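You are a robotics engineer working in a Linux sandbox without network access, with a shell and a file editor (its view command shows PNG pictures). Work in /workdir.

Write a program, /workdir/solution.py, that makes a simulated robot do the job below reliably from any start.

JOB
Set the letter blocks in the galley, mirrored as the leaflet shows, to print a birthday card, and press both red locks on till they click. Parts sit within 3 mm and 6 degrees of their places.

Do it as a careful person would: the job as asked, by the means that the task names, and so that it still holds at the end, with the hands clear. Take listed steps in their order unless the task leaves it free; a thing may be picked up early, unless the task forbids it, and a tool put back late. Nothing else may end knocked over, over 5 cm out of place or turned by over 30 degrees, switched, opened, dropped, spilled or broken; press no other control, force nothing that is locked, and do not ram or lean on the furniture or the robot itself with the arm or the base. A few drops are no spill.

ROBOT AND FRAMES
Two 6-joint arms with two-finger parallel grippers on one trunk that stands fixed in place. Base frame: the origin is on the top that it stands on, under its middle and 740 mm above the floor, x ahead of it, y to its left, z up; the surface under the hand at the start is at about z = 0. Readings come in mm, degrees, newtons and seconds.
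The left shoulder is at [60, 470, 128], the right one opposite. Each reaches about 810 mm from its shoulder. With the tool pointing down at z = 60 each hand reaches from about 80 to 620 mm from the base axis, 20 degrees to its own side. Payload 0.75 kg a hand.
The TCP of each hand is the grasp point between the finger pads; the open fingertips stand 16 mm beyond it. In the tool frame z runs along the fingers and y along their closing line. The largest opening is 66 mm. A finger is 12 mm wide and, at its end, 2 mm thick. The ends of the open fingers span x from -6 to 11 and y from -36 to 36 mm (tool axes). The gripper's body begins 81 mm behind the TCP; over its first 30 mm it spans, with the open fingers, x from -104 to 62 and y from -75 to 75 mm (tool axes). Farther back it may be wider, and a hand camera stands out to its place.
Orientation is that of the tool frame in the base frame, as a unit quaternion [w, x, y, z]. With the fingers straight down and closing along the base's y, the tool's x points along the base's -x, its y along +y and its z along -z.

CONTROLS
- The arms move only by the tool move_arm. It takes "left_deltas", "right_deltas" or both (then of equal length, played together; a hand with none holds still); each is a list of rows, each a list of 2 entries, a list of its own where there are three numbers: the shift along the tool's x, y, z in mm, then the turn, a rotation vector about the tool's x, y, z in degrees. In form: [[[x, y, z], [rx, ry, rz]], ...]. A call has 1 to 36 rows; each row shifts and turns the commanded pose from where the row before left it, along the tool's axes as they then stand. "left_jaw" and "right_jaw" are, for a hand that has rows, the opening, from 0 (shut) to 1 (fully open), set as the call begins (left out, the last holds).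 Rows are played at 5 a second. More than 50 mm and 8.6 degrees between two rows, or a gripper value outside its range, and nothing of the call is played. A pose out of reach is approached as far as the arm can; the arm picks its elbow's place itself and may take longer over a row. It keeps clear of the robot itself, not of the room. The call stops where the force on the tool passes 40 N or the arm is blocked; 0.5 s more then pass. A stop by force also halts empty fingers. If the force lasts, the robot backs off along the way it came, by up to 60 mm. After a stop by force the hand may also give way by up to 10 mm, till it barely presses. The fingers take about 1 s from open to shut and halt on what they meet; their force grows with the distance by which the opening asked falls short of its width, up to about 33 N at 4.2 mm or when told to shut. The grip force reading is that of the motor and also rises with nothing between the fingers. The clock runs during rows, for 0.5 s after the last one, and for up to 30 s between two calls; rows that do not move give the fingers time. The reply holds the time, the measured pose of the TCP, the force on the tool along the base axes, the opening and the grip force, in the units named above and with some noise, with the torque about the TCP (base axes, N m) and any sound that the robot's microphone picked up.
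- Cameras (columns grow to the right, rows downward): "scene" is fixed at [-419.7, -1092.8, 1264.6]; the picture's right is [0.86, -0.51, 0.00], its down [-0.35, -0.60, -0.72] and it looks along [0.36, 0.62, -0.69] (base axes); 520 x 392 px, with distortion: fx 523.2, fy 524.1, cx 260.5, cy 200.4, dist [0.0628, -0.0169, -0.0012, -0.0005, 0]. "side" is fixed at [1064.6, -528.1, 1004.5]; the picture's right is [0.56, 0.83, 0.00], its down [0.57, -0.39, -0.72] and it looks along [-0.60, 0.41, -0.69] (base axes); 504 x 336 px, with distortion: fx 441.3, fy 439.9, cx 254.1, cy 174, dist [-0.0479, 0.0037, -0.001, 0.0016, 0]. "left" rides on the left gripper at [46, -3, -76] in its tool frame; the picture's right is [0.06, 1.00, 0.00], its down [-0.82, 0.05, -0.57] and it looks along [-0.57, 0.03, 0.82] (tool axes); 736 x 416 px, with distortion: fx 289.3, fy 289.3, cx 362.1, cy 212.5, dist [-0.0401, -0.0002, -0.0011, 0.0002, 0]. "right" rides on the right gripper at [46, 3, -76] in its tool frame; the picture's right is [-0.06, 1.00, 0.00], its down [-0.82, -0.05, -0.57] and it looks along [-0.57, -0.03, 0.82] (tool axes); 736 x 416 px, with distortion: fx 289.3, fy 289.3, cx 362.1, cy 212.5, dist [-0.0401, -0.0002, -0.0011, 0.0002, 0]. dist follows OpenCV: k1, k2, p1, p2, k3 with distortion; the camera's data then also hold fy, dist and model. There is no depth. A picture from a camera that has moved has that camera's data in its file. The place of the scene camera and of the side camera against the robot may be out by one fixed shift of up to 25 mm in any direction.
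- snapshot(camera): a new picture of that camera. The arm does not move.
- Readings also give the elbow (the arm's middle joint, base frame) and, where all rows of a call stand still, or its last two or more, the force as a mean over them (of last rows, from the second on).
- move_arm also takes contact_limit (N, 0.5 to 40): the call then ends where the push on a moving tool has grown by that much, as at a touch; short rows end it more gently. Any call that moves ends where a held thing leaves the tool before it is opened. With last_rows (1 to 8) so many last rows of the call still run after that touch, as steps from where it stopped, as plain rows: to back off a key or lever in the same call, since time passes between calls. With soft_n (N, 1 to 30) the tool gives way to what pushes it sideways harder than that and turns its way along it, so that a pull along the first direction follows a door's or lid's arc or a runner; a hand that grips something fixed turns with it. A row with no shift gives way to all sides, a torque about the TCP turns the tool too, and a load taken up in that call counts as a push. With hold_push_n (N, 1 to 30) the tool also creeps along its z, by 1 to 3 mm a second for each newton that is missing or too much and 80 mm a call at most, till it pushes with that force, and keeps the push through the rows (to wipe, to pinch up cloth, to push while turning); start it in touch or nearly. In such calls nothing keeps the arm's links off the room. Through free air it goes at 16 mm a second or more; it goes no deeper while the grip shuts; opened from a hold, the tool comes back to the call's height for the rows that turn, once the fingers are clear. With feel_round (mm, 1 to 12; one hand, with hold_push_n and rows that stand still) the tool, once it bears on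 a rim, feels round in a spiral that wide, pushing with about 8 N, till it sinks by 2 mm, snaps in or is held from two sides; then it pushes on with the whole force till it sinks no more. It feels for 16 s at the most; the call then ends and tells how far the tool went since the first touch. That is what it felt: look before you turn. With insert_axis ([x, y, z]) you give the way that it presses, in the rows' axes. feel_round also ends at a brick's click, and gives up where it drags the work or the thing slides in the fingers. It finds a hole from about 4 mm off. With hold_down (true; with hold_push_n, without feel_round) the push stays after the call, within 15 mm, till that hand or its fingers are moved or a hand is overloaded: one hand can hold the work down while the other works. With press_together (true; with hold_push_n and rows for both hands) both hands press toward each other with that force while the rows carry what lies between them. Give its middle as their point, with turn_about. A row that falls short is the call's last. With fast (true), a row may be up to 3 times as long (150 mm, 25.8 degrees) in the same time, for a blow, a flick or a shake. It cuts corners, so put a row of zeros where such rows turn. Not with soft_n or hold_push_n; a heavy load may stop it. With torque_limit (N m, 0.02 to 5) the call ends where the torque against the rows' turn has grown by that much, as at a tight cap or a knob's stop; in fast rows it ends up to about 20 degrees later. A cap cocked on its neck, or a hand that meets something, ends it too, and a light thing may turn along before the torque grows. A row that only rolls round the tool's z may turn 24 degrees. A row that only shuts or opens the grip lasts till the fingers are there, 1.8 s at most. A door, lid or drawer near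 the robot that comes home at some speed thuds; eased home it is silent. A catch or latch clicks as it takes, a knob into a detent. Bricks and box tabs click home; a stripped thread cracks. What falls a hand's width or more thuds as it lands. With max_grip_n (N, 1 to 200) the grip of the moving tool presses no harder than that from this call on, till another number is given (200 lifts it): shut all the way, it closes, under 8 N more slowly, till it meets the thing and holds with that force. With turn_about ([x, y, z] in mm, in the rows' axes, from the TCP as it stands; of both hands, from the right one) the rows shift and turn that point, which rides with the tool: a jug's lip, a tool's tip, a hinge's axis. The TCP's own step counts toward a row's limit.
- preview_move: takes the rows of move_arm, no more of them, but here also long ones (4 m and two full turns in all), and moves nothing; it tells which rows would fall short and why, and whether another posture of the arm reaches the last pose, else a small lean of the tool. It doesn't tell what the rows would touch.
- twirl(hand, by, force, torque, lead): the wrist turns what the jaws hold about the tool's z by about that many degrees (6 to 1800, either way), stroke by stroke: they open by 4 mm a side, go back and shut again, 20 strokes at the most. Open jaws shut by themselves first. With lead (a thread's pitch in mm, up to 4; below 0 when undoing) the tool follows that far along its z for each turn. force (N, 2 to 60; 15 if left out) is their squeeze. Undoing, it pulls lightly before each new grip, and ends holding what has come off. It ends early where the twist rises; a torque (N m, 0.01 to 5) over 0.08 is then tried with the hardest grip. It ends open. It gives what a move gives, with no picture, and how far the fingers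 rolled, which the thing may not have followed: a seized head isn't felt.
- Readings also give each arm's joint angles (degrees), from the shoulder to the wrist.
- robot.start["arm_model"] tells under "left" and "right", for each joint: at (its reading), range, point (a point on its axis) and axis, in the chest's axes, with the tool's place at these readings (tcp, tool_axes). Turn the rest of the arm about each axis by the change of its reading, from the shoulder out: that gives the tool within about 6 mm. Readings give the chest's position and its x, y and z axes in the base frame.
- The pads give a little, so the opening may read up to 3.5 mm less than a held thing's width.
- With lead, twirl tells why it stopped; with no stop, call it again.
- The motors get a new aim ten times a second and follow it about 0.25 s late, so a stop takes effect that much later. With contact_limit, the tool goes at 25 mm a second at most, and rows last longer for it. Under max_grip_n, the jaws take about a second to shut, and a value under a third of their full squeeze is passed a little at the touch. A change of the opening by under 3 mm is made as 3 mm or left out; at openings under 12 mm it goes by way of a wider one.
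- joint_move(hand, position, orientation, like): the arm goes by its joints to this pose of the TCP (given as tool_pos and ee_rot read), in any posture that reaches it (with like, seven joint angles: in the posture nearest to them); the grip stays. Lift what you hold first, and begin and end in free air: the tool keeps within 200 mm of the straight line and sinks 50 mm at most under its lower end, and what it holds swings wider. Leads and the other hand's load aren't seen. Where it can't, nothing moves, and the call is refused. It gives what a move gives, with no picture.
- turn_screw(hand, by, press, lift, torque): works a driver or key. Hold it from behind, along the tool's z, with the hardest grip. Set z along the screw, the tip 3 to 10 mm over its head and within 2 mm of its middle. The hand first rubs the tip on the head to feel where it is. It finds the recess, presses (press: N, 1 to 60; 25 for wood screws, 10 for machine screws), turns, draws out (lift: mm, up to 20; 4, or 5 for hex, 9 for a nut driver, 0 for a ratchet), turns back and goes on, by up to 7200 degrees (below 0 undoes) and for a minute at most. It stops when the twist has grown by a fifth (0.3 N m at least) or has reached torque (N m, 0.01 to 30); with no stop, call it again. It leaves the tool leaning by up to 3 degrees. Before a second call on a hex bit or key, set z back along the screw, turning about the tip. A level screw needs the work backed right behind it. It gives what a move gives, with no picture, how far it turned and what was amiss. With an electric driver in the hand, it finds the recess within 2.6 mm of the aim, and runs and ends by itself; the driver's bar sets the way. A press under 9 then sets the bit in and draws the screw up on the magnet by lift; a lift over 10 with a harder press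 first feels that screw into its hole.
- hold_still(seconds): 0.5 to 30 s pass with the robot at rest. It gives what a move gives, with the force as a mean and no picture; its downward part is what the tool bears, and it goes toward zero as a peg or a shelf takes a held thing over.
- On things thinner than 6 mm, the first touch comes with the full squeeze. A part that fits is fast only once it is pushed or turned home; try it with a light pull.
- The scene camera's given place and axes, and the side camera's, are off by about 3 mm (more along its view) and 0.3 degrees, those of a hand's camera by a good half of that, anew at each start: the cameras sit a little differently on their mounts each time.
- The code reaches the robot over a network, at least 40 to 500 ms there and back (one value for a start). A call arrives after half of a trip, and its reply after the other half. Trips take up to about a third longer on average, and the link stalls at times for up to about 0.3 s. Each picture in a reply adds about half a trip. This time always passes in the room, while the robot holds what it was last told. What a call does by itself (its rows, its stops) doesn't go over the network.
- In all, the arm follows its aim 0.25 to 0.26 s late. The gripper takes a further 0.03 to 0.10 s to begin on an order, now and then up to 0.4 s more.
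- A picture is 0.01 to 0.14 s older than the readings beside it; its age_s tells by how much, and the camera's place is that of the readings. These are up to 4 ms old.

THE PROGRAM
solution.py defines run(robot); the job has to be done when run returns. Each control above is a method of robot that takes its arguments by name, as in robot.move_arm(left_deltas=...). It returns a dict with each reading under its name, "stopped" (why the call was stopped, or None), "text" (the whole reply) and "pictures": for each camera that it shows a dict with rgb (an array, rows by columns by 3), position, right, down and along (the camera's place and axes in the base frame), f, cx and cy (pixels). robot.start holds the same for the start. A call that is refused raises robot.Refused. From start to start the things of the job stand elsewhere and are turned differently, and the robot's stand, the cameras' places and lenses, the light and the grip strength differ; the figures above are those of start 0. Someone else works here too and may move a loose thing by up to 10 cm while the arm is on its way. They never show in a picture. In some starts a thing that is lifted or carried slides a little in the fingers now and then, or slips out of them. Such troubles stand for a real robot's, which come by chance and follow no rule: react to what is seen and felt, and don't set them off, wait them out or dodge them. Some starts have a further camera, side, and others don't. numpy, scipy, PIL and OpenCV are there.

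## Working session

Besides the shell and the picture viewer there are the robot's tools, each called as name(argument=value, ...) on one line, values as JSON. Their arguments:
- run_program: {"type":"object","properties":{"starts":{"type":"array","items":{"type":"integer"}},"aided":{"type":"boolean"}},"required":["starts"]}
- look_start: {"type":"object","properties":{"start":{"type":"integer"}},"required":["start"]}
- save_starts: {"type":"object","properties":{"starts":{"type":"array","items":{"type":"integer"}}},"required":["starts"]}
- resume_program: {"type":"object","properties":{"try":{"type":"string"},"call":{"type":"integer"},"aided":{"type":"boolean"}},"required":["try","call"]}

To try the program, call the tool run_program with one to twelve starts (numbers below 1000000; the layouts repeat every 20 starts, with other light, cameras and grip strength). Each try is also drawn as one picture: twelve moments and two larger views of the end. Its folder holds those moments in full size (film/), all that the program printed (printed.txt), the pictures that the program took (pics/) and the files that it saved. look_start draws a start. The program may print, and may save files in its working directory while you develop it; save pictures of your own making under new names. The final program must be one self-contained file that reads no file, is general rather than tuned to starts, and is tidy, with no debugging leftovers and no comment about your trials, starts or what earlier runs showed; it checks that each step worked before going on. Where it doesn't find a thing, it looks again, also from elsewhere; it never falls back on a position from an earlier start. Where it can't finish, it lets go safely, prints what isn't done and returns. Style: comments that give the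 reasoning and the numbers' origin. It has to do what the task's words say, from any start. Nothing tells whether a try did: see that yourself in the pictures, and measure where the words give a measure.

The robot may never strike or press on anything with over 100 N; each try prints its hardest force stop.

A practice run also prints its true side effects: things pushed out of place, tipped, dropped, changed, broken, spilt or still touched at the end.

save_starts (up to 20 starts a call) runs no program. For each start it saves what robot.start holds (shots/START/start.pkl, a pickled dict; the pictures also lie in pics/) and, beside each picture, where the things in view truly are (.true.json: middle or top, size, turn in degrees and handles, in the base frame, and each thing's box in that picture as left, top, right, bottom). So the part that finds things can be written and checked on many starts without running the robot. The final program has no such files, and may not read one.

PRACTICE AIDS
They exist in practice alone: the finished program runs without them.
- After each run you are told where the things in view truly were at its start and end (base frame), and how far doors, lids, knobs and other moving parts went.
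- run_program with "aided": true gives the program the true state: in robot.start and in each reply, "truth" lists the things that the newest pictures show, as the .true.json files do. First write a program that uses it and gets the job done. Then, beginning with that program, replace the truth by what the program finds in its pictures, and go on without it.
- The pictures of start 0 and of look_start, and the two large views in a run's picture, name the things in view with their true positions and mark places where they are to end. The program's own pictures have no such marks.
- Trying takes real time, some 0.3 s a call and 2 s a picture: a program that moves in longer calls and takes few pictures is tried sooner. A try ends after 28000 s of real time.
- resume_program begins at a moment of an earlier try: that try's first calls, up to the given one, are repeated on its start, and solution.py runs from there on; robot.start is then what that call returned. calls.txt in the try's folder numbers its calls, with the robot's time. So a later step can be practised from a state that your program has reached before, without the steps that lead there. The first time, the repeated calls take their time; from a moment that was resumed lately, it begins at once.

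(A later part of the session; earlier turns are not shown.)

run_program(starts=[122,125,130,131,132,133,134,135,136,137,138,139])

```text
start 122: the program ran to its end; ended at 798 s after 713 calls; force stops 1, the hardest at 40 N; side effects: none; picture: runs/025_start122/film.png
truly, at the start (base frame, mm): type galley middle [203.0, 14.0, 10.0], turned -17.0 degrees; letter h block middle [171.0, 171.0, 17.0], turned -59.0 degrees; letter a block middle [275.0, 369.0, 17.0], turned -146.0 degrees; letter p block middle [328.0, -200.0, 17.0], turned 37.0 degrees; letter p block middle [231.0, -193.0, 17.0], turned 44.0 degrees; letter y block middle [271.0, 216.0, 17.0], turned 151.0 degrees; letter b block middle [333.0, -323.0, 17.0], turned -39.0 degrees; letter i block middle [347.0, -372.0, 17.0], turned -105.0 degrees; letter r block middle [326.0, 187.0, 17.0], turned 177.0 degrees; letter t block middle [221.0, 331.0, 17.0], turned -11.0 degrees; letter h block middle [408.0, -283.0, 12.0], turned 156.0 degrees; letter d block middle [191.0, -367.0, 17.0], turned -73.0 degrees; letter a block middle [345.0, 435.0, 12.0], turned 11.0 degrees; letter y block middle [298.0, 274.0, 17.0], turned 1.0 degrees; line lock middle [195.0, 274.0, 18.0], turned 175.0 degrees; line lock middle [189.0, -292.0, 18.0], turned -122.0 degrees
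truly, at the end (base frame, mm): type galley middle [203.0, 13.0, 10.0], turned -17.0 degrees; letter h block middle [272.0, 23.0, 18.0], turned 163.0 degrees; letter a block middle [246.0, 31.0, 18.0], turned -17.0 degrees; letter p block middle [222.0, 37.0, 18.0], turned -17.0 degrees; letter p block middle [200.0, 44.0, 18.0], turned -17.0 degrees; letter y block middle [176.0, 51.0, 18.0], turned -17.0 degrees; letter b block middle [285.0, -43.0, 18.0], turned -17.0 degrees; letter i block middle [268.0, -38.0, 18.0], turned 163.0 degrees; letter r block middle [251.0, -32.0, 18.0], turned -17.0 degrees; letter t block middle [229.0, -25.0, 18.0], turned -17.0 degrees; letter h block middle [205.0, -19.0, 18.0], turned -17.0 degrees; letter d block middle [181.0, -11.0, 18.0], turned -17.0 degrees; letter a block middle [156.0, -3.0, 18.0], turned -17.0 degrees; letter y block middle [129.0, 6.0, 18.0], turned -17.0 degrees; line lock middle [150.0, 59.0, 19.0], turned 154.0 degrees; line lock middle [103.0, 13.0, 19.0], turned -125.0 degrees
Both words are set and both locks have clicked.
4 setbacks

start 125: the program ran to its end; ended at 1029 s after 723 calls; force stops 0; side effects: none; picture: runs/025_start125/film.png
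truly, at the start (base frame, mm): type galley middle [293.0, 69.0, 10.0], turned 172.0 degrees; letter h block middle [284.0, 242.0, 17.0], turned -26.0 degrees; letter a block middle [407.0, 290.0, 17.0], turned -90.0 degrees; letter p block middle [456.0, -389.0, 12.0], turned -80.0 degrees; letter p block middle [346.0, -167.0, 17.0], turned -158.0 degrees; letter y block middle [387.0, 384.0, 17.0], turned 109.0 degrees; letter b block middle [456.0, -280.0, 12.0], turned 0.0 degrees; letter i block middle [378.0, -367.0, 17.0], turned -67.0 degrees; letter r block middle [458.0, 286.0, 12.0], turned 162.0 degrees; letter t block middle [243.0, 390.0, 17.0], turned 58.0 degrees; letter h block middle [396.0, -309.0, 17.0], turned 40.0 degrees; letter d block middle [332.0, -224.0, 17.0], turned 118.0 degrees; letter a block middle [388.0, 230.0, 17.0], turned 127.0 degrees; letter y block middle [459.0, 406.0, 12.0], turned -43.0 degrees; line lock middle [308.0, 371.0, 18.0], turned -107.0 degrees; line lock middle [274.0, -409.0, 13.0], turned -104.0 degrees
truly, at the end (base frame, mm): type galley middle [293.0, 69.0, 10.0], turned 172.0 degrees; letter h block middle [286.0, 100.0, 18.0], turned -8.0 degrees; letter a block middle [338.0, 92.0, 18.0], turned 172.0 degrees; letter p block middle [278.0, 41.0, 18.0], turned 172.0 degrees; letter p block middle [301.0, 38.0, 18.0], turned 172.0 degrees; letter y block middle [326.0, 35.0, 18.0], turned 172.0 degrees; letter b block middle [203.0, 111.0, 18.0], turned 172.0 degrees; letter i block middle [221.0, 109.0, 18.0], turned -8.0 degrees; letter r block middle [239.0, 106.0, 18.0], turned 172.0 degrees; letter t block middle [262.0, 103.0, 18.0], turned 172.0 degrees; letter h block middle [227.0,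 49.0, 18.0], turned 172.0 degrees; letter d block middle [311.0, 96.0, 18.0], turned 172.0 degrees; letter a block middle [254.0, 46.0, 18.0], turned 172.0 degrees; letter y block middle [364.0, 88.0, 18.0], turned 172.0 degrees; line lock middle [353.0, 31.0, 19.0], turned 65.0 degrees; line lock middle [392.0, 84.0, 19.0], turned 68.0 degrees
Both words are set and both locks have clicked.
0 setbacks

start 130: the program ran to its end; ended at 1090 s after 759 calls; force stops 0; side effects: none; picture: runs/025_start130/film.png
truly, at the start (base frame, mm): type galley middle [316.0, -20.0, 10.0], turned 176.0 degrees; letter h block middle [371.0, 205.0, 17.0], turned 91.0 degrees; letter a block middle [393.0, 378.0, 17.0], turned -96.0 degrees; letter p block middle [403.0, -218.0, 17.0], turned 28.0 degrees; letter p block middle [291.0, -174.0, 17.0], turned -45.0 degrees; letter y block middle [355.0, 305.0, 17.0], turned -106.0 degrees; letter b block middle [331.0, -325.0, 17.0], turned -15.0 degrees; letter i block middle [253.0, -308.0, 17.0], turned 164.0 degrees; letter r block middle [194.0, 151.0, 12.0], turned 8.0 degrees; letter t block middle [265.0, 345.0, 17.0], turned 110.0 degrees; letter h block middle [395.0, -354.0, 17.0], turned 13.0 degrees; letter d block middle [357.0, -272.0, 17.0], turned 1.0 degrees; letter a block middle [315.0, 224.0, 17.0], turned -118.0 degrees; letter y block middle [268.0, 398.0, 17.0], turned 138.0 degrees; line lock middle [458.0, 252.0, 13.0], turned -159.0 degrees; line lock middle [261.0, -369.0, 18.0], turned -82.0 degrees
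truly, at the end (base frame, mm): type galley middle [316.0, -21.0, 10.0], turned 176.0 degrees; letter h block middle [306.0, 9.0, 18.0], turned 176.0 degrees; letter a block middle [358.0, 6.0, 18.0], turned 176.0 degrees; letter p block middle [304.0, -49.0, 18.0], turned 176.0 degrees; letter p block middle [326.0, -51.0, 18.0], turned 176.0 degrees; letter y block middle [352.0, -52.0, 18.0], turned 177.0 degrees; letter b block middle [223.0, 14.0, 18.0], turned 176.0 degrees; letter i block middle [241.0, 13.0, 18.0], turned 176.0 degrees; letter r block middle [259.0, 12.0, 18.0], turned 176.0 degrees; letter t block middle [282.0, 11.0, 18.0], turned 176.0 degrees; letter h block middle [252.0, -46.0, 18.0], turned 176.0 degrees; letter d block middle [332.0, 7.0, 18.0], turned 176.0 degrees; letter a block middle [278.0, -47.0, 18.0], turned 176.0 degrees; letter y block middle [386.0, 4.0, 18.0], turned 177.0 degrees; line lock middle [413.0, 2.0, 19.0], turned -103.0 degrees; line lock middle [379.0, -54.0, 19.0], turned 95.0 degrees
Both words are set and both locks have clicked.
0 setbacks

start 131: the program ran to its end; ended at 915 s after 718 calls; force stops 0; side effects: none; picture: runs/025_start131/film.png
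truly, at the start (base frame, mm): type galley middle [326.0, 90.0, 10.0], turned 8.0 degrees; letter h block middle [184.0, 277.0, 12.0], turned 11.0 degrees; letter a block middle [387.0, 375.0, 17.0], turned -108.0 degrees; letter p block middle [193.0, -238.0, 12.0], turned -20.0 degrees; letter p block middle [262.0, -52.0, 17.0], turned 92.0 degrees; letter y block middle [451.0, 266.0, 12.0], turned 174.0 degrees; letter b block middle [453.0, -100.0, 12.0], turned 91.0 degrees; letter i block middle [244.0, -247.0, 17.0], turned 86.0 degrees; letter r block middle [289.0, 479.0, 17.0], turned 41.0 degrees; letter t block middle [236.0, 391.0, 17.0], turned 23.0 degrees; letter h block middle [287.0, -118.0, 17.0], turned 10.0 degrees; letter d block middle [401.0, -143.0, 17.0], turned 139.0 degrees; letter a block middle [458.0, 427.0, 12.0], turned 30.0 degrees; letter y block middle [305.0, 393.0, 17.0], turned -45.0 degrees; line lock middle [389.0, 312.0, 18.0], turned 54.0 degrees; line lock middle [275.0, -204.0, 18.0], turned -65.0 degrees
truly, at the end (base frame, mm): type galley middle [326.0, 91.0, 10.0], turned 8.0 degrees; letter h block middle [384.0, 128.0, 18.0], turned 8.0 degrees; letter a block middle [357.0, 125.0, 18.0], turned 8.0 degrees; letter p block middle [310.0, 118.0, 18.0], turned 8.0 degrees; letter p block middle [332.0, 121.0, 18.0], turned 8.0 degrees; letter y block middle [262.0, 53.0, 18.0], turned 8.0 degrees; letter b block middle [424.0, 75.0, 18.0], turned 8.0 degrees; letter i block middle [406.0, 73.0, 18.0], turned -172.0 degrees; letter r block middle [388.0, 70.0, 18.0], turned 8.0 degrees; letter t block middle [365.0, 67.0, 18.0], turned 8.0 degrees; letter h block middle [341.0, 64.0, 18.0], turned 8.0 degrees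; letter d block middle [316.0, 60.0, 18.0], turned 8.0 degrees; letter a block middle [289.0, 57.0, 18.0], turned 8.0 degrees; letter y block middle [285.0, 115.0, 18.0], turned 8.0 degrees; line lock middle [258.0, 111.0, 19.0], turned 60.0 degrees; line lock middle [234.0, 49.0, 19.0], turned -60.0 degrees
Both words are set and both locks have clicked.
1 setbacks

start 132: the program ran to its end; ended at 849 s after 648 calls; force stops 0; side effects: none; picture: runs/025_start132/film.png
truly, at the start (base frame, mm): type galley middle [273.0, 5.0, 10.0], turned -19.0 degrees; letter h block middle [318.0, 248.0, 17.0], turned -33.0 degrees; letter a block middle [355.0, 348.0, 17.0], turned 7.0 degrees; letter p block middle [194.0, -398.0, 17.0], turned 17.0 degrees; letter p block middle [306.0, -128.0, 12.0], turned -144.0 degrees; letter y block middle [404.0, 286.0, 12.0], turned 23.0 degrees; letter b block middle [409.0, -320.0, 12.0], turned 164.0 degrees; letter i block middle [142.0, -354.0, 12.0], turned 87.0 degrees; letter r block middle [275.0, 328.0, 17.0], turned -85.0 degrees; letter t block middle [262.0, 271.0, 17.0], turned 70.0 degrees; letter h block middle [262.0, -298.0, 17.0], turned 63.0 degrees; letter d block middle [334.0, -219.0, 17.0], turned 164.0 degrees; letter a block middle [212.0, 146.0, 17.0], turned 167.0 degrees; letter y block middle [408.0, 349.0, 12.0], turned -158.0 degrees; line lock middle [202.0, 203.0, 18.0], turned 85.0 degrees; line lock middle [406.0, -177.0, 13.0], turned -75.0 degrees
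truly, at the end (base frame, mm): type galley middle [274.0, 6.0, 10.0], turned -19.0 degrees; letter h block middle [342.0, 13.0, 18.0], turned 161.0 degrees; letter a block middle [317.0, 22.0, 18.0], turned -19.0 degrees; letter p block middle [293.0, 29.0, 18.0], turned -19.0 degrees; letter p block middle [271.0, 37.0, 18.0], turned -19.0 degrees; letter y block middle [248.0, 46.0, 18.0], turned -19.0 degrees; letter b block middle [354.0, -53.0, 18.0], turned -19.0 degrees; letter i block middle [337.0, -47.0, 18.0], turned 161.0 degrees; letter r block middle [319.0, -41.0, 18.0], turned -19.0 degrees; letter t block middle [298.0, -33.0, 18.0], turned -19.0 degrees; letter h block middle [275.0, -26.0, 18.0], turned -19.0 degrees; letter d block middle [251.0, -17.0, 18.0], turned -19.0 degrees; letter a block middle [226.0, -8.0, 18.0], turned -19.0 degrees; letter y block middle [200.0, 1.0, 18.0], turned -19.0 degrees; line lock middle [222.0, 54.0, 19.0], turned 65.0 degrees; line lock middle [173.0, 10.0, 19.0], turned 87.0 degrees
Both words are set and both locks have clicked.
2 setbacks

start 133: the program ran to its end; ended at 865 s after 726 calls; force stops 1, the hardest at 40 N; side effects: none; picture: runs/025_start133/film.png
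truly, at the start (base frame, mm): type galley middle [284.0, 26.0, 10.0], turned -136.0 degrees; letter h block middle [388.0, 318.0, 17.0], turned -46.0 degrees; letter a block middle [335.0, 232.0, 17.0], turned 125.0 degrees; letter p block middle [385.0, -180.0, 17.0], turned -106.0 degrees; letter p block middle [288.0, -159.0, 17.0], turned -85.0 degrees; letter y block middle [340.0, 401.0, 17.0], turned 24.0 degrees; letter b block middle [326.0, -226.0, 17.0], turned 46.0 degrees; letter i block middle [365.0, -356.0, 17.0], turned 74.0 degrees; letter r block middle [258.0, 271.0, 17.0], turned -24.0 degrees; letter t block middle [398.0, 194.0, 17.0], turned -46.0 degrees; letter h block middle [234.0, -310.0, 17.0], turned 3.0 degrees; letter d block middle [265.0, -252.0, 17.0], turned 70.0 degrees; letter a block middle [251.0, 385.0, 17.0], turned -125.0 degrees; letter y block middle [266.0, 220.0, 17.0], turned 111.0 degrees; line lock middle [392.0, 247.0, 18.0], turned 87.0 degrees; line lock middle [459.0, -315.0, 13.0], turned 118.0 degrees
truly, at the end (base frame, mm): type galley middle [284.0, 25.0, 10.0], turned -137.0 degrees; letter h block middle [255.0, 38.0, 18.0], turned 43.0 degrees; letter a block middle [293.0, 74.0, 18.0], turned -137.0 degrees; letter p block middle [296.0, -4.0, 18.0], turned -137.0 degrees; letter p block middle [313.0, 12.0, 18.0], turned -136.0 degrees; letter y block middle [331.0, 30.0, 18.0], turned -136.0 degrees; letter b block middle [195.0, -20.0, 18.0], turned -137.0 degrees; letter i block middle [208.0, -7.0, 18.0], turned -137.0 degrees; letter r block middle [221.0, 6.0, 18.0], turned -137.0 degrees; letter t block middle [238.0, 22.0, 18.0], turned -137.0 degrees; letter h block middle [259.0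, -40.0, 18.0], turned -137.0 degrees; letter d block middle [275.0, 55.0, 18.0], turned -137.0 degrees; letter a block middle [277.0, -21.0, 18.0], turned -137.0 degrees; letter y block middle [313.0, 93.0, 18.0], turned -137.0 degrees; line lock middle [334.0, 112.0, 19.0], turned -52.0 degrees; line lock middle [351.0, 48.0, 19.0], turned -77.0 degrees
Both words are set and both locks have clicked.
1 setbacks

start 134: the program ran to its end; ended at 844 s after 710 calls; force stops 0; side effects: none; picture: runs/025_start134/film.png
truly, at the start (base frame, mm): type galley middle [344.0, 17.0, 10.0], turned -87.0 degrees; letter h block middle [331.0, 333.0, 17.0], turned -17.0 degrees; letter a block middle [391.0, 396.0, 17.0], turned -95.0 degrees; letter p block middle [457.0, -145.0, 12.0], turned 43.0 degrees; letter p block middle [307.0, -161.0, 17.0], turned -176.0 degrees; letter y block middle [242.0, 161.0, 12.0], turned -157.0 degrees; letter b block middle [389.0, -155.0, 17.0], turned -74.0 degrees; letter i block middle [453.0, -207.0, 12.0], turned -18.0 degrees; letter r block middle [235.0, 389.0, 17.0], turned -5.0 degrees; letter t block middle [199.0, 216.0, 12.0], turned 175.0 degrees; letter h block middle [268.0, -281.0, 17.0], turned 160.0 degrees; letter d block middle [279.0, -365.0, 17.0], turned -99.0 degrees; letter a block middle [309.0, 274.0, 17.0], turned -81.0 degrees; letter y block middle [386.0, 300.0, 17.0], turned 82.0 degrees; line lock middle [232.0, 276.0, 18.0], turned -46.0 degrees; line lock middle [201.0, -288.0, 13.0], turned 5.0 degrees
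truly, at the end (base frame, mm): type galley middle [344.0, 17.0, 10.0], turned -87.0 degrees; letter h block middle [315.0, 4.0, 18.0], turned -87.0 degrees; letter a block middle [313.0, 57.0, 18.0], turned -87.0 degrees; letter p block middle [372.0, 31.0, 18.0], turned -87.0 degrees; letter p block middle [373.0, 8.0, 18.0], turned -87.0 degrees; letter y block middle [371.0, 56.0, 18.0], turned -87.0 degrees; letter b block middle [319.0, -79.0, 18.0], turned -87.0 degrees; letter i block middle [318.0, -61.0, 18.0], turned 93.0 degrees; letter r block middle [317.0, -43.0, 18.0], turned -87.0 degrees; letter t block middle [316.0, -20.0, 18.0], turned -87.0 degrees; letter h block middle [376.0, -44.0, 18.0], turned -87.0 degrees; letter d block middle [314.0, 30.0, 18.0], turned -87.0 degrees; letter a block middle [375.0, -17.0, 18.0], turned -87.0 degrees; letter y block middle [311.0, 84.0, 18.0], turned -87.0 degrees; line lock middle [370.0, 83.0, 19.0], turned -132.0 degrees; line lock middle [310.0, 112.0, 19.0], turned -80.0 degrees
Both words are set and both locks have clicked.
1 setbacks

start 135: the program ran to its end; ended at 820 s after 676 calls; force stops 0; side effects: none; picture: runs/025_start135/film.png
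truly, at the start (base frame, mm): type galley middle [311.0, -16.0, 10.0], turned -177.0 degrees; letter h block middle [458.0, 382.0, 12.0], turned -76.0 degrees; letter a block middle [370.0, 401.0, 17.0], turned 21.0 degrees; letter p block middle [342.0, -353.0, 17.0], turned 95.0 degrees; letter p block middle [287.0, -194.0, 17.0], turned -70.0 degrees; letter y block middle [455.0, 274.0, 12.0], turned -41.0 degrees; letter b block middle [458.0, -171.0, 12.0], turned 128.0 degrees; letter i block middle [330.0, -307.0, 17.0], turned -41.0 degrees; letter r block middle [262.0, 252.0, 17.0], turned 154.0 degrees; letter t block middle [287.0, 347.0, 17.0], turned -128.0 degrees; letter h block middle [260.0, -248.0, 17.0], turned -9.0 degrees; letter d block middle [385.0, -186.0, 17.0], turned -10.0 degrees; letter a block middle [297.0, 402.0, 17.0], turned -165.0 degrees; letter y block middle [449.0, 199.0, 12.0], turned 3.0 degrees; line lock middle [273.0, 194.0, 18.0], turned 86.0 degrees; line lock middle [240.0, -348.0, 18.0], turned -37.0 degrees
truly, at the end (base frame, mm): type galley middle [311.0, -16.0, 10.0], turned -177.0 degrees; letter h block middle [298.0, 13.0, 18.0], turned 3.0 degrees; letter a block middle [277.0, -46.0, 18.0], turned -177.0 degrees; letter p block middle [302.0, -46.0, 18.0], turned -177.0 degrees; letter p block middle [325.0, -45.0, 18.0], turned -177.0 degrees; letter y block middle [350.0, -43.0, 18.0], turned -177.0 degrees; letter b block middle [214.0, 8.0, 18.0], turned -177.0 degrees; letter i block middle [232.0, 8.0, 18.0], turned 3.0 degrees; letter r block middle [251.0, 10.0, 18.0], turned -177.0 degrees; letter t block middle [274.0, 12.0, 18.0], turned -177.0 degrees; letter h block middle [250.0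, -49.0, 18.0], turned 3.0 degrees; letter d block middle [324.0, 14.0, 18.0], turned -177.0 degrees; letter a block middle [350.0, 16.0, 18.0], turned -177.0 degrees; letter y block middle [377.0, 17.0, 18.0], turned -177.0 degrees; line lock middle [405.0, 18.0, 19.0], turned -83.0 degrees; line lock middle [377.0, -41.0, 19.0], turned 145.0 degrees
Both words are set and both locks have clicked.
0 setbacks

start 136: the program ran to its end; ended at 877 s after 713 calls; force stops 1, the hardest at 40 N; side effects: none; picture: runs/025_start136/film.png
truly, at the start (base frame, mm): type galley middle [321.0, 6.0, 10.0], turned 1.0 degrees; letter h block middle [335.0, 145.0, 17.0], turned -33.0 degrees; letter a block middle [278.0, 192.0, 17.0], turned 79.0 degrees; letter p block middle [368.0, -330.0, 17.0], turned -179.0 degrees; letter p block middle [349.0, -214.0, 17.0], turned -7.0 degrees; letter y block middle [301.0, 242.0, 17.0], turned -175.0 degrees; letter b block middle [458.0, -229.0, 12.0], turned -29.0 degrees; letter i block middle [296.0, -259.0, 17.0], turned -140.0 degrees; letter r block middle [325.0, 328.0, 17.0], turned -85.0 degrees; letter t block middle [263.0, 295.0, 17.0], turned -63.0 degrees; letter h block middle [273.0, -311.0, 17.0], turned -170.0 degrees; letter d block middle [416.0, -285.0, 17.0], turned -4.0 degrees; letter a block middle [380.0, 286.0, 17.0], turned 26.0 degrees; letter y block middle [460.0, 204.0, 12.0], turned 102.0 degrees; line lock middle [246.0, 145.0, 18.0], turned -28.0 degrees; line lock middle [456.0, -396.0, 13.0], turned -109.0 degrees
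truly, at the end (base frame, mm): type galley middle [321.0, 7.0, 10.0], turned 1.0 degrees; letter h block middle [383.0, 37.0, 18.0], turned -179.0 degrees; letter a block middle [356.0, 37.0, 18.0], turned 1.0 degrees; letter p block middle [331.0, 36.0, 18.0], turned 1.0 degrees; letter p block middle [308.0, 35.0, 18.0], turned 1.0 degrees; letter y block middle [254.0, -23.0, 18.0], turned 1.0 degrees; letter b block middle [417.0, -21.0, 18.0], turned 1.0 degrees; letter i block middle [399.0, -21.0, 18.0], turned 1.0 degrees; letter r block middle [380.0, -22.0, 18.0], turned 1.0 degrees; letter t block middle [357.0, -21.0, 18.0], turned 1.0 degrees; letter h block middle [333.0, -22.0, 18.0], turned -179.0 degrees; letter d block middle [307.0, -23.0, 18.0], turned 1.0 degrees; letter a block middle [281.0, -23.0, 18.0], turned 1.0 degrees; letter y block middle [283.0, 35.0, 18.0], turned 1.0 degrees; line lock middle [256.0, 34.0, 19.0], turned -23.0 degrees; line lock middle [226.0, -24.0, 19.0], turned -110.0 degrees
Both words are set and both locks have clicked.
1 setbacks

start 137: the program ran to its end; ended at 994 s after 795 calls; force stops 1, the hardest at 40 N; side effects: none; picture: runs/025_start137/film.png
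truly, at the start (base frame, mm): type galley middle [223.0, -28.0, 10.0], turned -12.0 degrees; letter h block middle [173.0, 152.0, 12.0], turned 102.0 degrees; letter a block middle [354.0, 197.0, 17.0], turned 27.0 degrees; letter p block middle [222.0, -367.0, 17.0], turned 86.0 degrees; letter p block middle [215.0, -155.0, 17.0], turned -9.0 degrees; letter y block middle [191.0, 256.0, 17.0], turned -9.0 degrees; letter b block middle [332.0, -279.0, 17.0], turned -164.0 degrees; letter i block middle [221.0, -321.0, 17.0], turned 122.0 degrees; letter r block middle [217.0, 340.0, 17.0], turned 96.0 degrees; letter t block middle [294.0, 242.0, 17.0], turned -40.0 degrees; letter h block middle [357.0, -172.0, 17.0], turned -8.0 degrees; letter d block middle [242.0, -408.0, 12.0], turned 77.0 degrees; letter a block middle [407.0, 365.0, 12.0], turned 35.0 degrees; letter y block middle [241.0, 248.0, 17.0], turned 168.0 degrees; line lock middle [408.0, 252.0, 13.0], turned 33.0 degrees; line lock middle [140.0, -335.0, 13.0], turned -129.0 degrees
truly, at the end (base frame, mm): type galley middle [224.0, -27.0, 10.0], turned -11.0 degrees; letter h block middle [291.0, -11.0, 18.0], turned -11.0 degrees; letter a block middle [178.0, -47.0, 18.0], turned -11.0 degrees; letter p block middle [240.0, -1.0, 18.0], turned -11.0 degrees; letter p block middle [218.0, 4.0, 18.0], turned -11.0 degrees; letter y block middle [193.0, 9.0, 18.0], turned -11.0 degrees; letter b block middle [311.0, -74.0, 18.0], turned -11.0 degrees; letter i block middle [294.0, -71.0, 18.0], turned -11.0 degrees; letter r block middle [276.0, -67.0, 18.0], turned -11.0 degrees; letter t block middle [253.0, -62.0, 18.0], turned -11.0 degrees; letter h block middle [229.0, -58.0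, 18.0], turned 169.0 degrees; letter d block middle [204.0, -53.0, 18.0], turned -11.0 degrees; letter a block middle [265.0, -5.0, 18.0], turned -11.0 degrees; letter y block middle [151.0, -42.0, 18.0], turned -11.0 degrees; line lock middle [124.0, -37.0, 19.0], turned -157.0 degrees; line lock middle [166.0, 14.0, 19.0], turned 165.0 degrees
Both words are set and both locks have clicked.
2 setbacks

start 138: the program ran to its end; ended at 776 s after 650 calls; force stops 0; side effects: none; picture: runs/025_start138/film.png
truly, at the start (base frame, mm): type galley middle [312.0, -12.0, 10.0], turned 1.0 degrees; letter h block middle [274.0, 397.0, 17.0], turned -156.0 degrees; letter a block middle [263.0, 236.0, 17.0], turned 42.0 degrees; letter p block middle [356.0, -270.0, 17.0], turned -113.0 degrees; letter p block middle [295.0, -185.0, 17.0], turned -52.0 degrees; letter y block middle [409.0, 398.0, 17.0], turned -121.0 degrees; letter b block middle [364.0, -345.0, 17.0], turned -4.0 degrees; letter i block middle [284.0, -407.0, 12.0], turned 96.0 degrees; letter r block middle [332.0, 352.0, 17.0], turned -116.0 degrees; letter t block middle [271.0, 343.0, 17.0], turned 1.0 degrees; letter h block middle [267.0, -290.0, 17.0], turned -90.0 degrees; letter d block middle [458.0, -296.0, 12.0], turned 115.0 degrees; letter a block middle [393.0, 300.0, 17.0], turned 92.0 degrees; letter y block middle [325.0, 283.0, 17.0], turned 137.0 degrees; line lock middle [456.0, 325.0, 13.0], turned -176.0 degrees; line lock middle [262.0, -355.0, 18.0], turned -104.0 degrees
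truly, at the end (base frame, mm): type galley middle [312.0, -12.0, 10.0], turned 1.0 degrees; letter h block middle [374.0, 18.0, 18.0], turned 1.0 degrees; letter a block middle [348.0, 18.0, 18.0], turned 1.0 degrees; letter p block middle [322.0, 17.0, 18.0], turned 1.0 degrees; letter p block middle [300.0, 16.0, 18.0], turned 1.0 degrees; letter y block middle [245.0, -42.0, 18.0], turned 1.0 degrees; letter b block middle [408.0, -39.0, 18.0], turned 1.0 degrees; letter i block middle [390.0, -40.0, 18.0], turned 1.0 degrees; letter r block middle [372.0, -40.0, 18.0], turned 1.0 degrees; letter t block middle [348.0, -40.0, 18.0], turned 1.0 degrees; letter h block middle [324.0, -41.0, 18.0], turned -179.0 degrees; letter d block middle [299.0, -42.0, 18.0], turned 1.0 degrees; letter a block middle [272.0, -41.0, 18.0], turned 1.0 degrees; letter y block middle [274.0, 16.0, 18.0], turned 1.0 degrees; line lock middle [247.0, 16.0, 19.0], turned 156.0 degrees; line lock middle [217.0, -43.0, 19.0], turned -102.0 degrees
Both words are set and both locks have clicked.
0 setbacks

start 139: the program ran to its end; ended at 1487 s after 1033 calls; force stops 1, the hardest at 40 N; side effects: none; picture: runs/025_start139/film.png
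truly, at the start (base frame, mm): type galley middle [340.0, -9.0, 10.0], turned -21.0 degrees; letter h block middle [324.0, 375.0, 17.0], turned -48.0 degrees; letter a block middle [393.0, 271.0, 17.0], turned 178.0 degrees; letter p block middle [192.0, -290.0, 12.0], turned -179.0 degrees; letter p block middle [285.0, -202.0, 17.0], turned -135.0 degrees; letter y block middle [279.0, 312.0, 17.0], turned 1.0 degrees; letter b block middle [378.0, -156.0, 17.0], turned 50.0 degrees; letter i block middle [286.0, -343.0, 17.0], turned -141.0 degrees; letter r block middle [266.0, 200.0, 17.0], turned -84.0 degrees; letter t block middle [459.0, 311.0, 12.0], turned 61.0 degrees; letter h block middle [374.0, -252.0, 17.0], turned -101.0 degrees; letter d block middle [325.0, -260.0, 17.0], turned 91.0 degrees; letter a block middle [458.0, 363.0, 12.0], turned 23.0 degrees; letter y block middle [394.0, 384.0, 17.0], turned 160.0 degrees; line lock middle [274.0, 257.0, 18.0], turned 86.0 degrees; line lock middle [455.0, -249.0, 13.0], turned 99.0 degrees
truly, at the end (base frame, mm): type galley middle [342.0, -11.0, 10.0], turned -21.0 degrees; letter h block middle [342.0, -42.0, 18.0], turned 159.0 degrees; letter a block middle [386.0, 3.0, 18.0], turned -21.0 degrees; letter p block middle [341.0, 21.0, 18.0], turned -21.0 degrees; letter p block middle [362.0, 12.0, 18.0], turned -21.0 degrees; letter y block middle [268.0, -13.0, 18.0], turned -21.0 degrees; letter b block middle [420.0, -72.0, 18.0], turned -21.0 degrees; letter i block middle [403.0, -66.0, 18.0], turned -21.0 degrees; letter r block middle [386.0, -59.0, 18.0], turned -21.0 degrees; letter t block middle [364.0, -51.0, 18.0], turned -21.0 degrees; letter h block middle [411.0,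 -7.0, 18.0], turned -21.0 degrees; letter d block middle [318.0, -33.0, 18.0], turned -21.0 degrees; letter a block middle [293.0, -23.0, 18.0], turned -21.0 degrees; letter y block middle [318.0, 30.0, 18.0], turned -21.0 degrees; line lock middle [292.0, 40.0, 19.0], turned 29.0 degrees; line lock middle [242.0, -3.0, 19.0], turned 76.0 degrees
Both words are set and both locks have clicked.
3 setbacks
```

```bash
cd /workdir && cat lg.py pic.py brief.sh; cat src/z_debug.py; cat build.py
```

```text
import sys,re
run,a,b=sys.argv[1],int(sys.argv[2]),int(sys.argv[3]);w=int(sys.argv[4]) if len(sys.argv)>4 else 140
skip=sys.argv[5] if len(sys.argv)>5 else 'settle|stops so far|swept'
for l in open(f'runs/{run}/log.txt'):
    m=re.match(r'\[(\d+)\]',l)
    if m and a<=int(m.group(1))<=b and not re.search(skip,l): print(re.sub(r'(?<=\S) +',' ',l.rstrip())[:w])
"""pic.py RUN call [call...]: sheet of the pictures taken at (or just before) these calls"""
import sys,glob,pickle,os,cv2,numpy as np
def files(run):
    start,calls=pickle.load(open(f'runs/{run}/log.pkl','rb'))[:2]
    fs=[f for f in sorted(glob.glob(f'runs/{run}/pics/*.png'),key=lambda f:int(os.path.basename(f).split('_')[0])) if '/000_' not in f]
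    idx=[i+1 for i,c in enumerate(calls) if not isinstance(c[2],str) for _ in c[2]['pictures']]
    return dict(zip(idx,fs))
if __name__=='__main__':
    F=files(sys.argv[1]);ims=[]
    for c in sys.argv[2:]:
        k=max(i for i in F if i<=int(c));im=cv2.imread(F[k]);cv2.putText(im,str(k),(5,20),0,0.7,(0,255,255),2);ims.append(im)
    if len(ims)%2 and len(ims)>1:ims.append(0*ims[0])
    cv2.imwrite('v/p.png',ims[0] if len(ims)==1 else np.vstack([np.hstack(ims[i:i+2]) for i in range(0,len(ims),2)]))
grep -E "SETBACK|STOPPED|TEXT|REFUSED|MOVED|NOT SET|clicked" runs/$1/log.txt | grep -v 'TEXT stops so far' | cut -c1-${2:-120} | head -${3:-25}


import pickle as _pickle, traceback as _tb
np.set_printoptions(linewidth=200, suppress=True, precision=2)
_CALLS, _LOG, _TRUTH = [], [], {}
def log(*a): _LOG.append(" ".join(str(x) for x in (f"[{len(_CALLS)}]", *a)))
class _Spy:
    def __init__(s, robot): s._r = robot; s.start = robot.start; s.Refused = robot.Refused
    def __getattr__(s, name):
        def call(**kw):
            try: r = getattr(s._r, name)(**kw)
            except s.Refused as e:
                _CALLS.append((name, kw, str(e))); log('REFUSED', name, e); raise
            c = dict(r); c['pictures'] = {k: {a: b for a, b in v.items() if a != 'rgb'} for k, v in (r.get('pictures') or {}).items()}
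            _CALLS.append((name, kw, c))
            extra = [l for l in r['text'].split('\n') if not l.startswith(('left', 'right', 'chest', 'time', 'every', 'taken', 'stops so far'))]
            if extra: log('TEXT', *extra)
            return r
        return call
_run = run
def run(robot):
    spy = _Spy(robot)
    try:
        _run(spy)
        if 'truth' in robot.start: spy.snapshot(camera='scene')
    except Exception: print(_tb.format_exc()[-700:])
    finally:
        print(sum('SETBACK' in l for l in _LOG), 'setbacks')
        open('log.txt', 'w').write('\n'.join(_LOG))
        _pickle.dump(({**robot.start, 'pictures': {k: v for k, v in robot.start['pictures'].items() if k in ('left', 'right')}}, _CALLS), open('log.pkl', 'wb'))
import glob,sys
final='final' in sys.argv
s=''.join(open(f).read() for f in sorted(glob.glob('src/*.py')) if not(final and 'z_' in f))
if final:s=''.join(l for l in s.splitlines(True) if not l.rstrip().endswith('#D'))
compile(s,'solution.py','exec');open('solution.py','w').write(s);print(len(s.splitlines()),'lines')
```

```bash
cd /workdir && python3 lg.py 025_start122 625 713 150 'settle|galley|held' | head -70; echo; python3 lg.py 025_start133 650 726 150 'settle|galley|held' | head -70
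```

```text
[626] set the lock of BIRTHDAY q 0.99 seen 1.00 [-0.26 0.55 2.61 0.01 -0.7 0.26]
[626] set Y, letter 8 of BIRTHDAY q 1.00 seen 1.00 [ 0.34 0.52 0.54 -0.2 -0.25 0.08]
[636] press 12.7 -0.0799518934232708
[637] press 15.5 -0.16872030006481964
[638] press 13.9 -0.12929895518544754
[639] press 13.1 -0.12929895518544754
[640] press 10.1 -0.2309025873278472
[641] press 12.8 -0.22846943806808895
[642] press 17.4 -0.12617713731307845
[643] press 18.7 -0.012383242441586617
[644] press 17.6 -0.08237001025386803
[645] press 15.6 -0.15313960622651734
[646] press 16.6 -0.15367791372150919
[647] press 16.2 -0.09377108930601707
[648] press 21.4 -0.09364783592235426
[649] press 23.2 -0.09377108930601707
[650] press 22.0 -0.13351816913976222
[651] press 18.7 -0.2039583202465849
[652] press 16.7 -0.10432747949795385
[653] press 17.4 -0.13998346507281667
[654] press 23.2 0.05204259245357434
[655] press 26.4 0.05204259245357434
[656] press 24.8 -0.010767851122949423
[657] press 22.8 -0.0809824955737497
[658] press 20.2 -0.07091183119649713
[659] press 22.0 -0.020695272750884897
[660] press 27.3 -0.23197715656888818
[661] press 29.0 -0.13185523732124693
[662] press 31.9 -0.1894905634049735
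[663] press 30.1 -0.16141884692169128
[664] press 28.0 -0.16116175278514788
[665] press 27.5 -0.1815086816834537
[666] TEXT stopped in row 1 (right hand): the force on the tool passed its limit at 40 N (the readings are from after the stop); the commanded pose is
[666] STOPPED stopped in row 1 (right hand): the force on the tool passed its limit at 40 N (the readings are from after the stop); the commanded pose
[670] clicked False
[675] set the lock of BIRTHDAY q 0.99 seen 1.00 [-0.56 0.26 2.62 0.03 -0. 0.26]
[685] press 14.4 -0.30114825528838196
[686] press 16.6 -0.4014902748315592
[687] press 16.4 -0.3819163026945489
[688] press 15.6 -0.37805345983795746
[689] press 13.3 -0.3780277002176433
[690] press 12.4 -0.39065850683928716
[691] press 17.9 -0.3853579617494063
[692] press 20.4 -0.3853579617494063
[693] press 17.9 -0.37442636122247563
[694] press 17.8 -0.3551250946606501
[695] press 17.2 -0.3551250946606501
[696] press 17.2 -0.35849423596519614
[697] press 21.7 -0.3706984038978476
[698] press 22.0 -0.37152908112614114
[699] press 23.3 -0.44456237935804666
[700] press 23.0 -0.40860165640344803
[701] press 19.8 -0.40892961161944186
[702] TEXT heard: snap
[705] clicked True
[708] set H, letter 1 of HAPPY q 0.93 seen 1.00 [-0.19 0.45 0.87 0.14 -0.27 -0.04]
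[708] set A, letter 2 of HAPPY q 0.92 seen 1.00 [-0.01 0.4 0.56 0.08 -0.07 -0.08]
[708] set P, letter 3 of HAPPY q 0.91 seen 1.00 [ 0.27 0.09 -0.11 0.22 -0.36 0.27]
[708] set P, letter 4 of HAPPY q 0.90 seen 1.00 [ 0.02 -0.2 0.55 0.61 0.54 -0.14]
[708] set Y, letter 5 of HAPPY q 1.00 seen 1.00 [ 0.09 0.1 0.58 0.17 0.14 -0.18]
[708] set the lock of HAPPY q 0.78 seen 1.00 [ 0.16 -0.05 0.46 -0.38 0.34 0.05]
[711] set B, letter 1 of BIRTHDAY q 0.99 seen 1.00 [ 0.75 -0.1 0.72 0.34 -1.23 0.24]
[711] set I, letter 2 of BIRTHDAY q 1.00 seen 1.00 [ 0.76 -0.5 -0.34 0.11 -0.02 0.43]
[711] set R, letter 3 of BIRTHDAY q 1.00 seen 1.00 [ 0.91 0.34 0.04 0.31 -0.73 0.39]
[711] set T, letter 4 of BIRTHDAY q 0.98 seen 1.00 [ 0.63 0.33 -0.05 0.23 -0.33 0.15]
[711] set H, letter 5 of BIRTHDAY q 1.00 seen 1.00 [ 0.67 -0.03 1.57 0.51 -0.61 0.12]
[711] set D, letter 6 of BIRTHDAY q 1.00 seen 1.00 [ 0.57 -0.32 0.82 0.35 0.83 -0.17]
[711] set A, letter 7 of BIRTHDAY q 0.99 seen 1.00 [ 0.41 0.07 -0.15 -0.17 -0.03 0.02]
[711] set Y, letter 8 of BIRTHDAY q 0.99 seen 1.00 [-0.28 0.39 0.31 0.27 0.49 -0.11]
[711] set the lock of BIRTHDAY q 0.75 seen 1.00 [1.26 0.69 1.99 0.22 0.25 0.26]

[657] press 14.1 -0.26310287231822826
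[658] press 14.9 -0.7667137187776802
[659] press 14.2 -0.7002772817461391
[660] press 14.3 -0.6708152234380975
[661] press 12.8 -0.6708152234380975
[662] press 11.9 -0.6708152234380975
[663] press 20.5 -0.7717659585608772
[664] press 21.4 -0.7717659585608772
[665] press 19.6 -0.7533544045995484
[666] press 17.9 -0.766414029959094
[667] press 17.2 -0.7769254840049484
[668] press 18.1 -0.7529318545724948
[669] press 22.8 -0.8301661650512244
[670] press 24.1 -0.8301661650512244
[671] press 22.9 -0.8249621492202266
[672] press 21.6 -0.7826297362414323
[673] press 20.2 -0.7826297362414323
[674] press 21.3 -0.8249152650413691
[675] press 27.1 -0.9018823523970809
[676] press 28.2 -0.9023023468389226
[677] press 29.4 -0.9072478974757985
[678] press 29.3 -0.8892433701307993
[679] press 27.4 -0.8901027043675924
[680] press 25.0 -0.9851552380737871
[681] press 30.1 -1.038278648215254
[682] press 33.9 -1.0136464315062028
[683] press 34.6 -1.043470817036507
[684] press 32.6 -1.01464470670021
[685] press 31.8 -1.015796419970627
[686] press 30.4 -1.0443206590368561
[687] TEXT stopped in row 1 (left hand): the force on the tool passed its limit at 40 N (the readings are from after the stop); the commanded pose is 
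[687] STOPPED stopped in row 1 (left hand): the force on the tool passed its limit at 40 N (the readings are from after the stop); the commanded pose 
[690] clicked False
[693] set the lock of BIRTHDAY q 0.87 seen 1.00 [-0.48 0.27 1.32 0.03 0.13 0.09]
[704] press 16.5 -0.44131199393316933
[705] press 18.9 -0.441693703186985
[706] press 17.6 -0.3880796574763963
[707] press 17.1 -0.3696181163072083
[708] press 15.2 -0.3700051364304784
[709] press 13.8 -0.3700051364304784
[710] press 17.7 -0.44670642033187846
[711] press 19.0 -0.44670642033187846
[712] press 17.4 -0.45154501038734907
[713] press 17.2 -0.4984727378660523
[714] press 17.0 -0.4990402634187774
[715] TEXT heard: snap
[718] clicked True
[721] set H, letter 1 of HAPPY q 1.00 seen 1.00 [-0.32 0.31 1.07 -0.2 -0.25 -0.24]
[721] set A, letter 2 of HAPPY q 0.99 seen 1.00 [ 0.08 -0.25 0.41 -0.14 -0.22 -0.31]
[721] set P, letter 3 of HAPPY q 1.00 seen 1.00 [ 0.29 0.66 0.21 0.06 -0.09 0.1 ]
[721] set P, letter 4 of HAPPY q 1.00 seen 1.00 [ 0.13 0.56 0.45 0.16 -0.03 0.32]
[721] set Y, letter 5 of HAPPY q 1.00 seen 1.00 [-0.68 -0.2 0.47 0.11 0.26 0.17]
[721] set the lock of HAPPY q 0.77 seen 1.00 [ 0.37 -0.52 0.78 0.03 0.24 0.03]
[724] set B, letter 1 of BIRTHDAY q 1.00 seen 1.00 [ 0.34 0.64 1.06 -0.15 -1. -0.17]
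[724] set I, letter 2 of BIRTHDAY q 0.94 seen 1.00 [ 0.46 0.65 0.15 -0.44 -0.18 -0.03]
[724] set R, letter 3 of BIRTHDAY q 0.99 seen 1.00 [ 0.47 0.36 0.52 -0.03 -0.2 0.11]
[724] set T, letter 4 of BIRTHDAY q 1.00 seen 1.00 [ 0.23 0.42 0.55 0.31 0.11 -0.16]
[724] set H, letter 5 of BIRTHDAY q 1.00 seen 1.00 [ 0.37 -0.74 2.15 -0.81 0.18 -0.07]
[724] set D, letter 6 of BIRTHDAY q 0.96 seen 1.00 [ 0.79 0.63 1.08 -0.22 0.26 -0.36]
[724] set A, letter 7 of BIRTHDAY q 0.97 seen 1.00 [ 0.72 -0.11 0.76 -0.62 0.54 0.11]
[724] set Y, letter 8 of BIRTHDAY q 0.99 seen 1.00 [ 0.87 0.07 0.43 0.02 -0.46 -0.15]
[724] set the lock of BIRTHDAY q 0.74 seen 1.00 [ 0.17 -0.21 0.53 -0.17 0.2 0.09]
```

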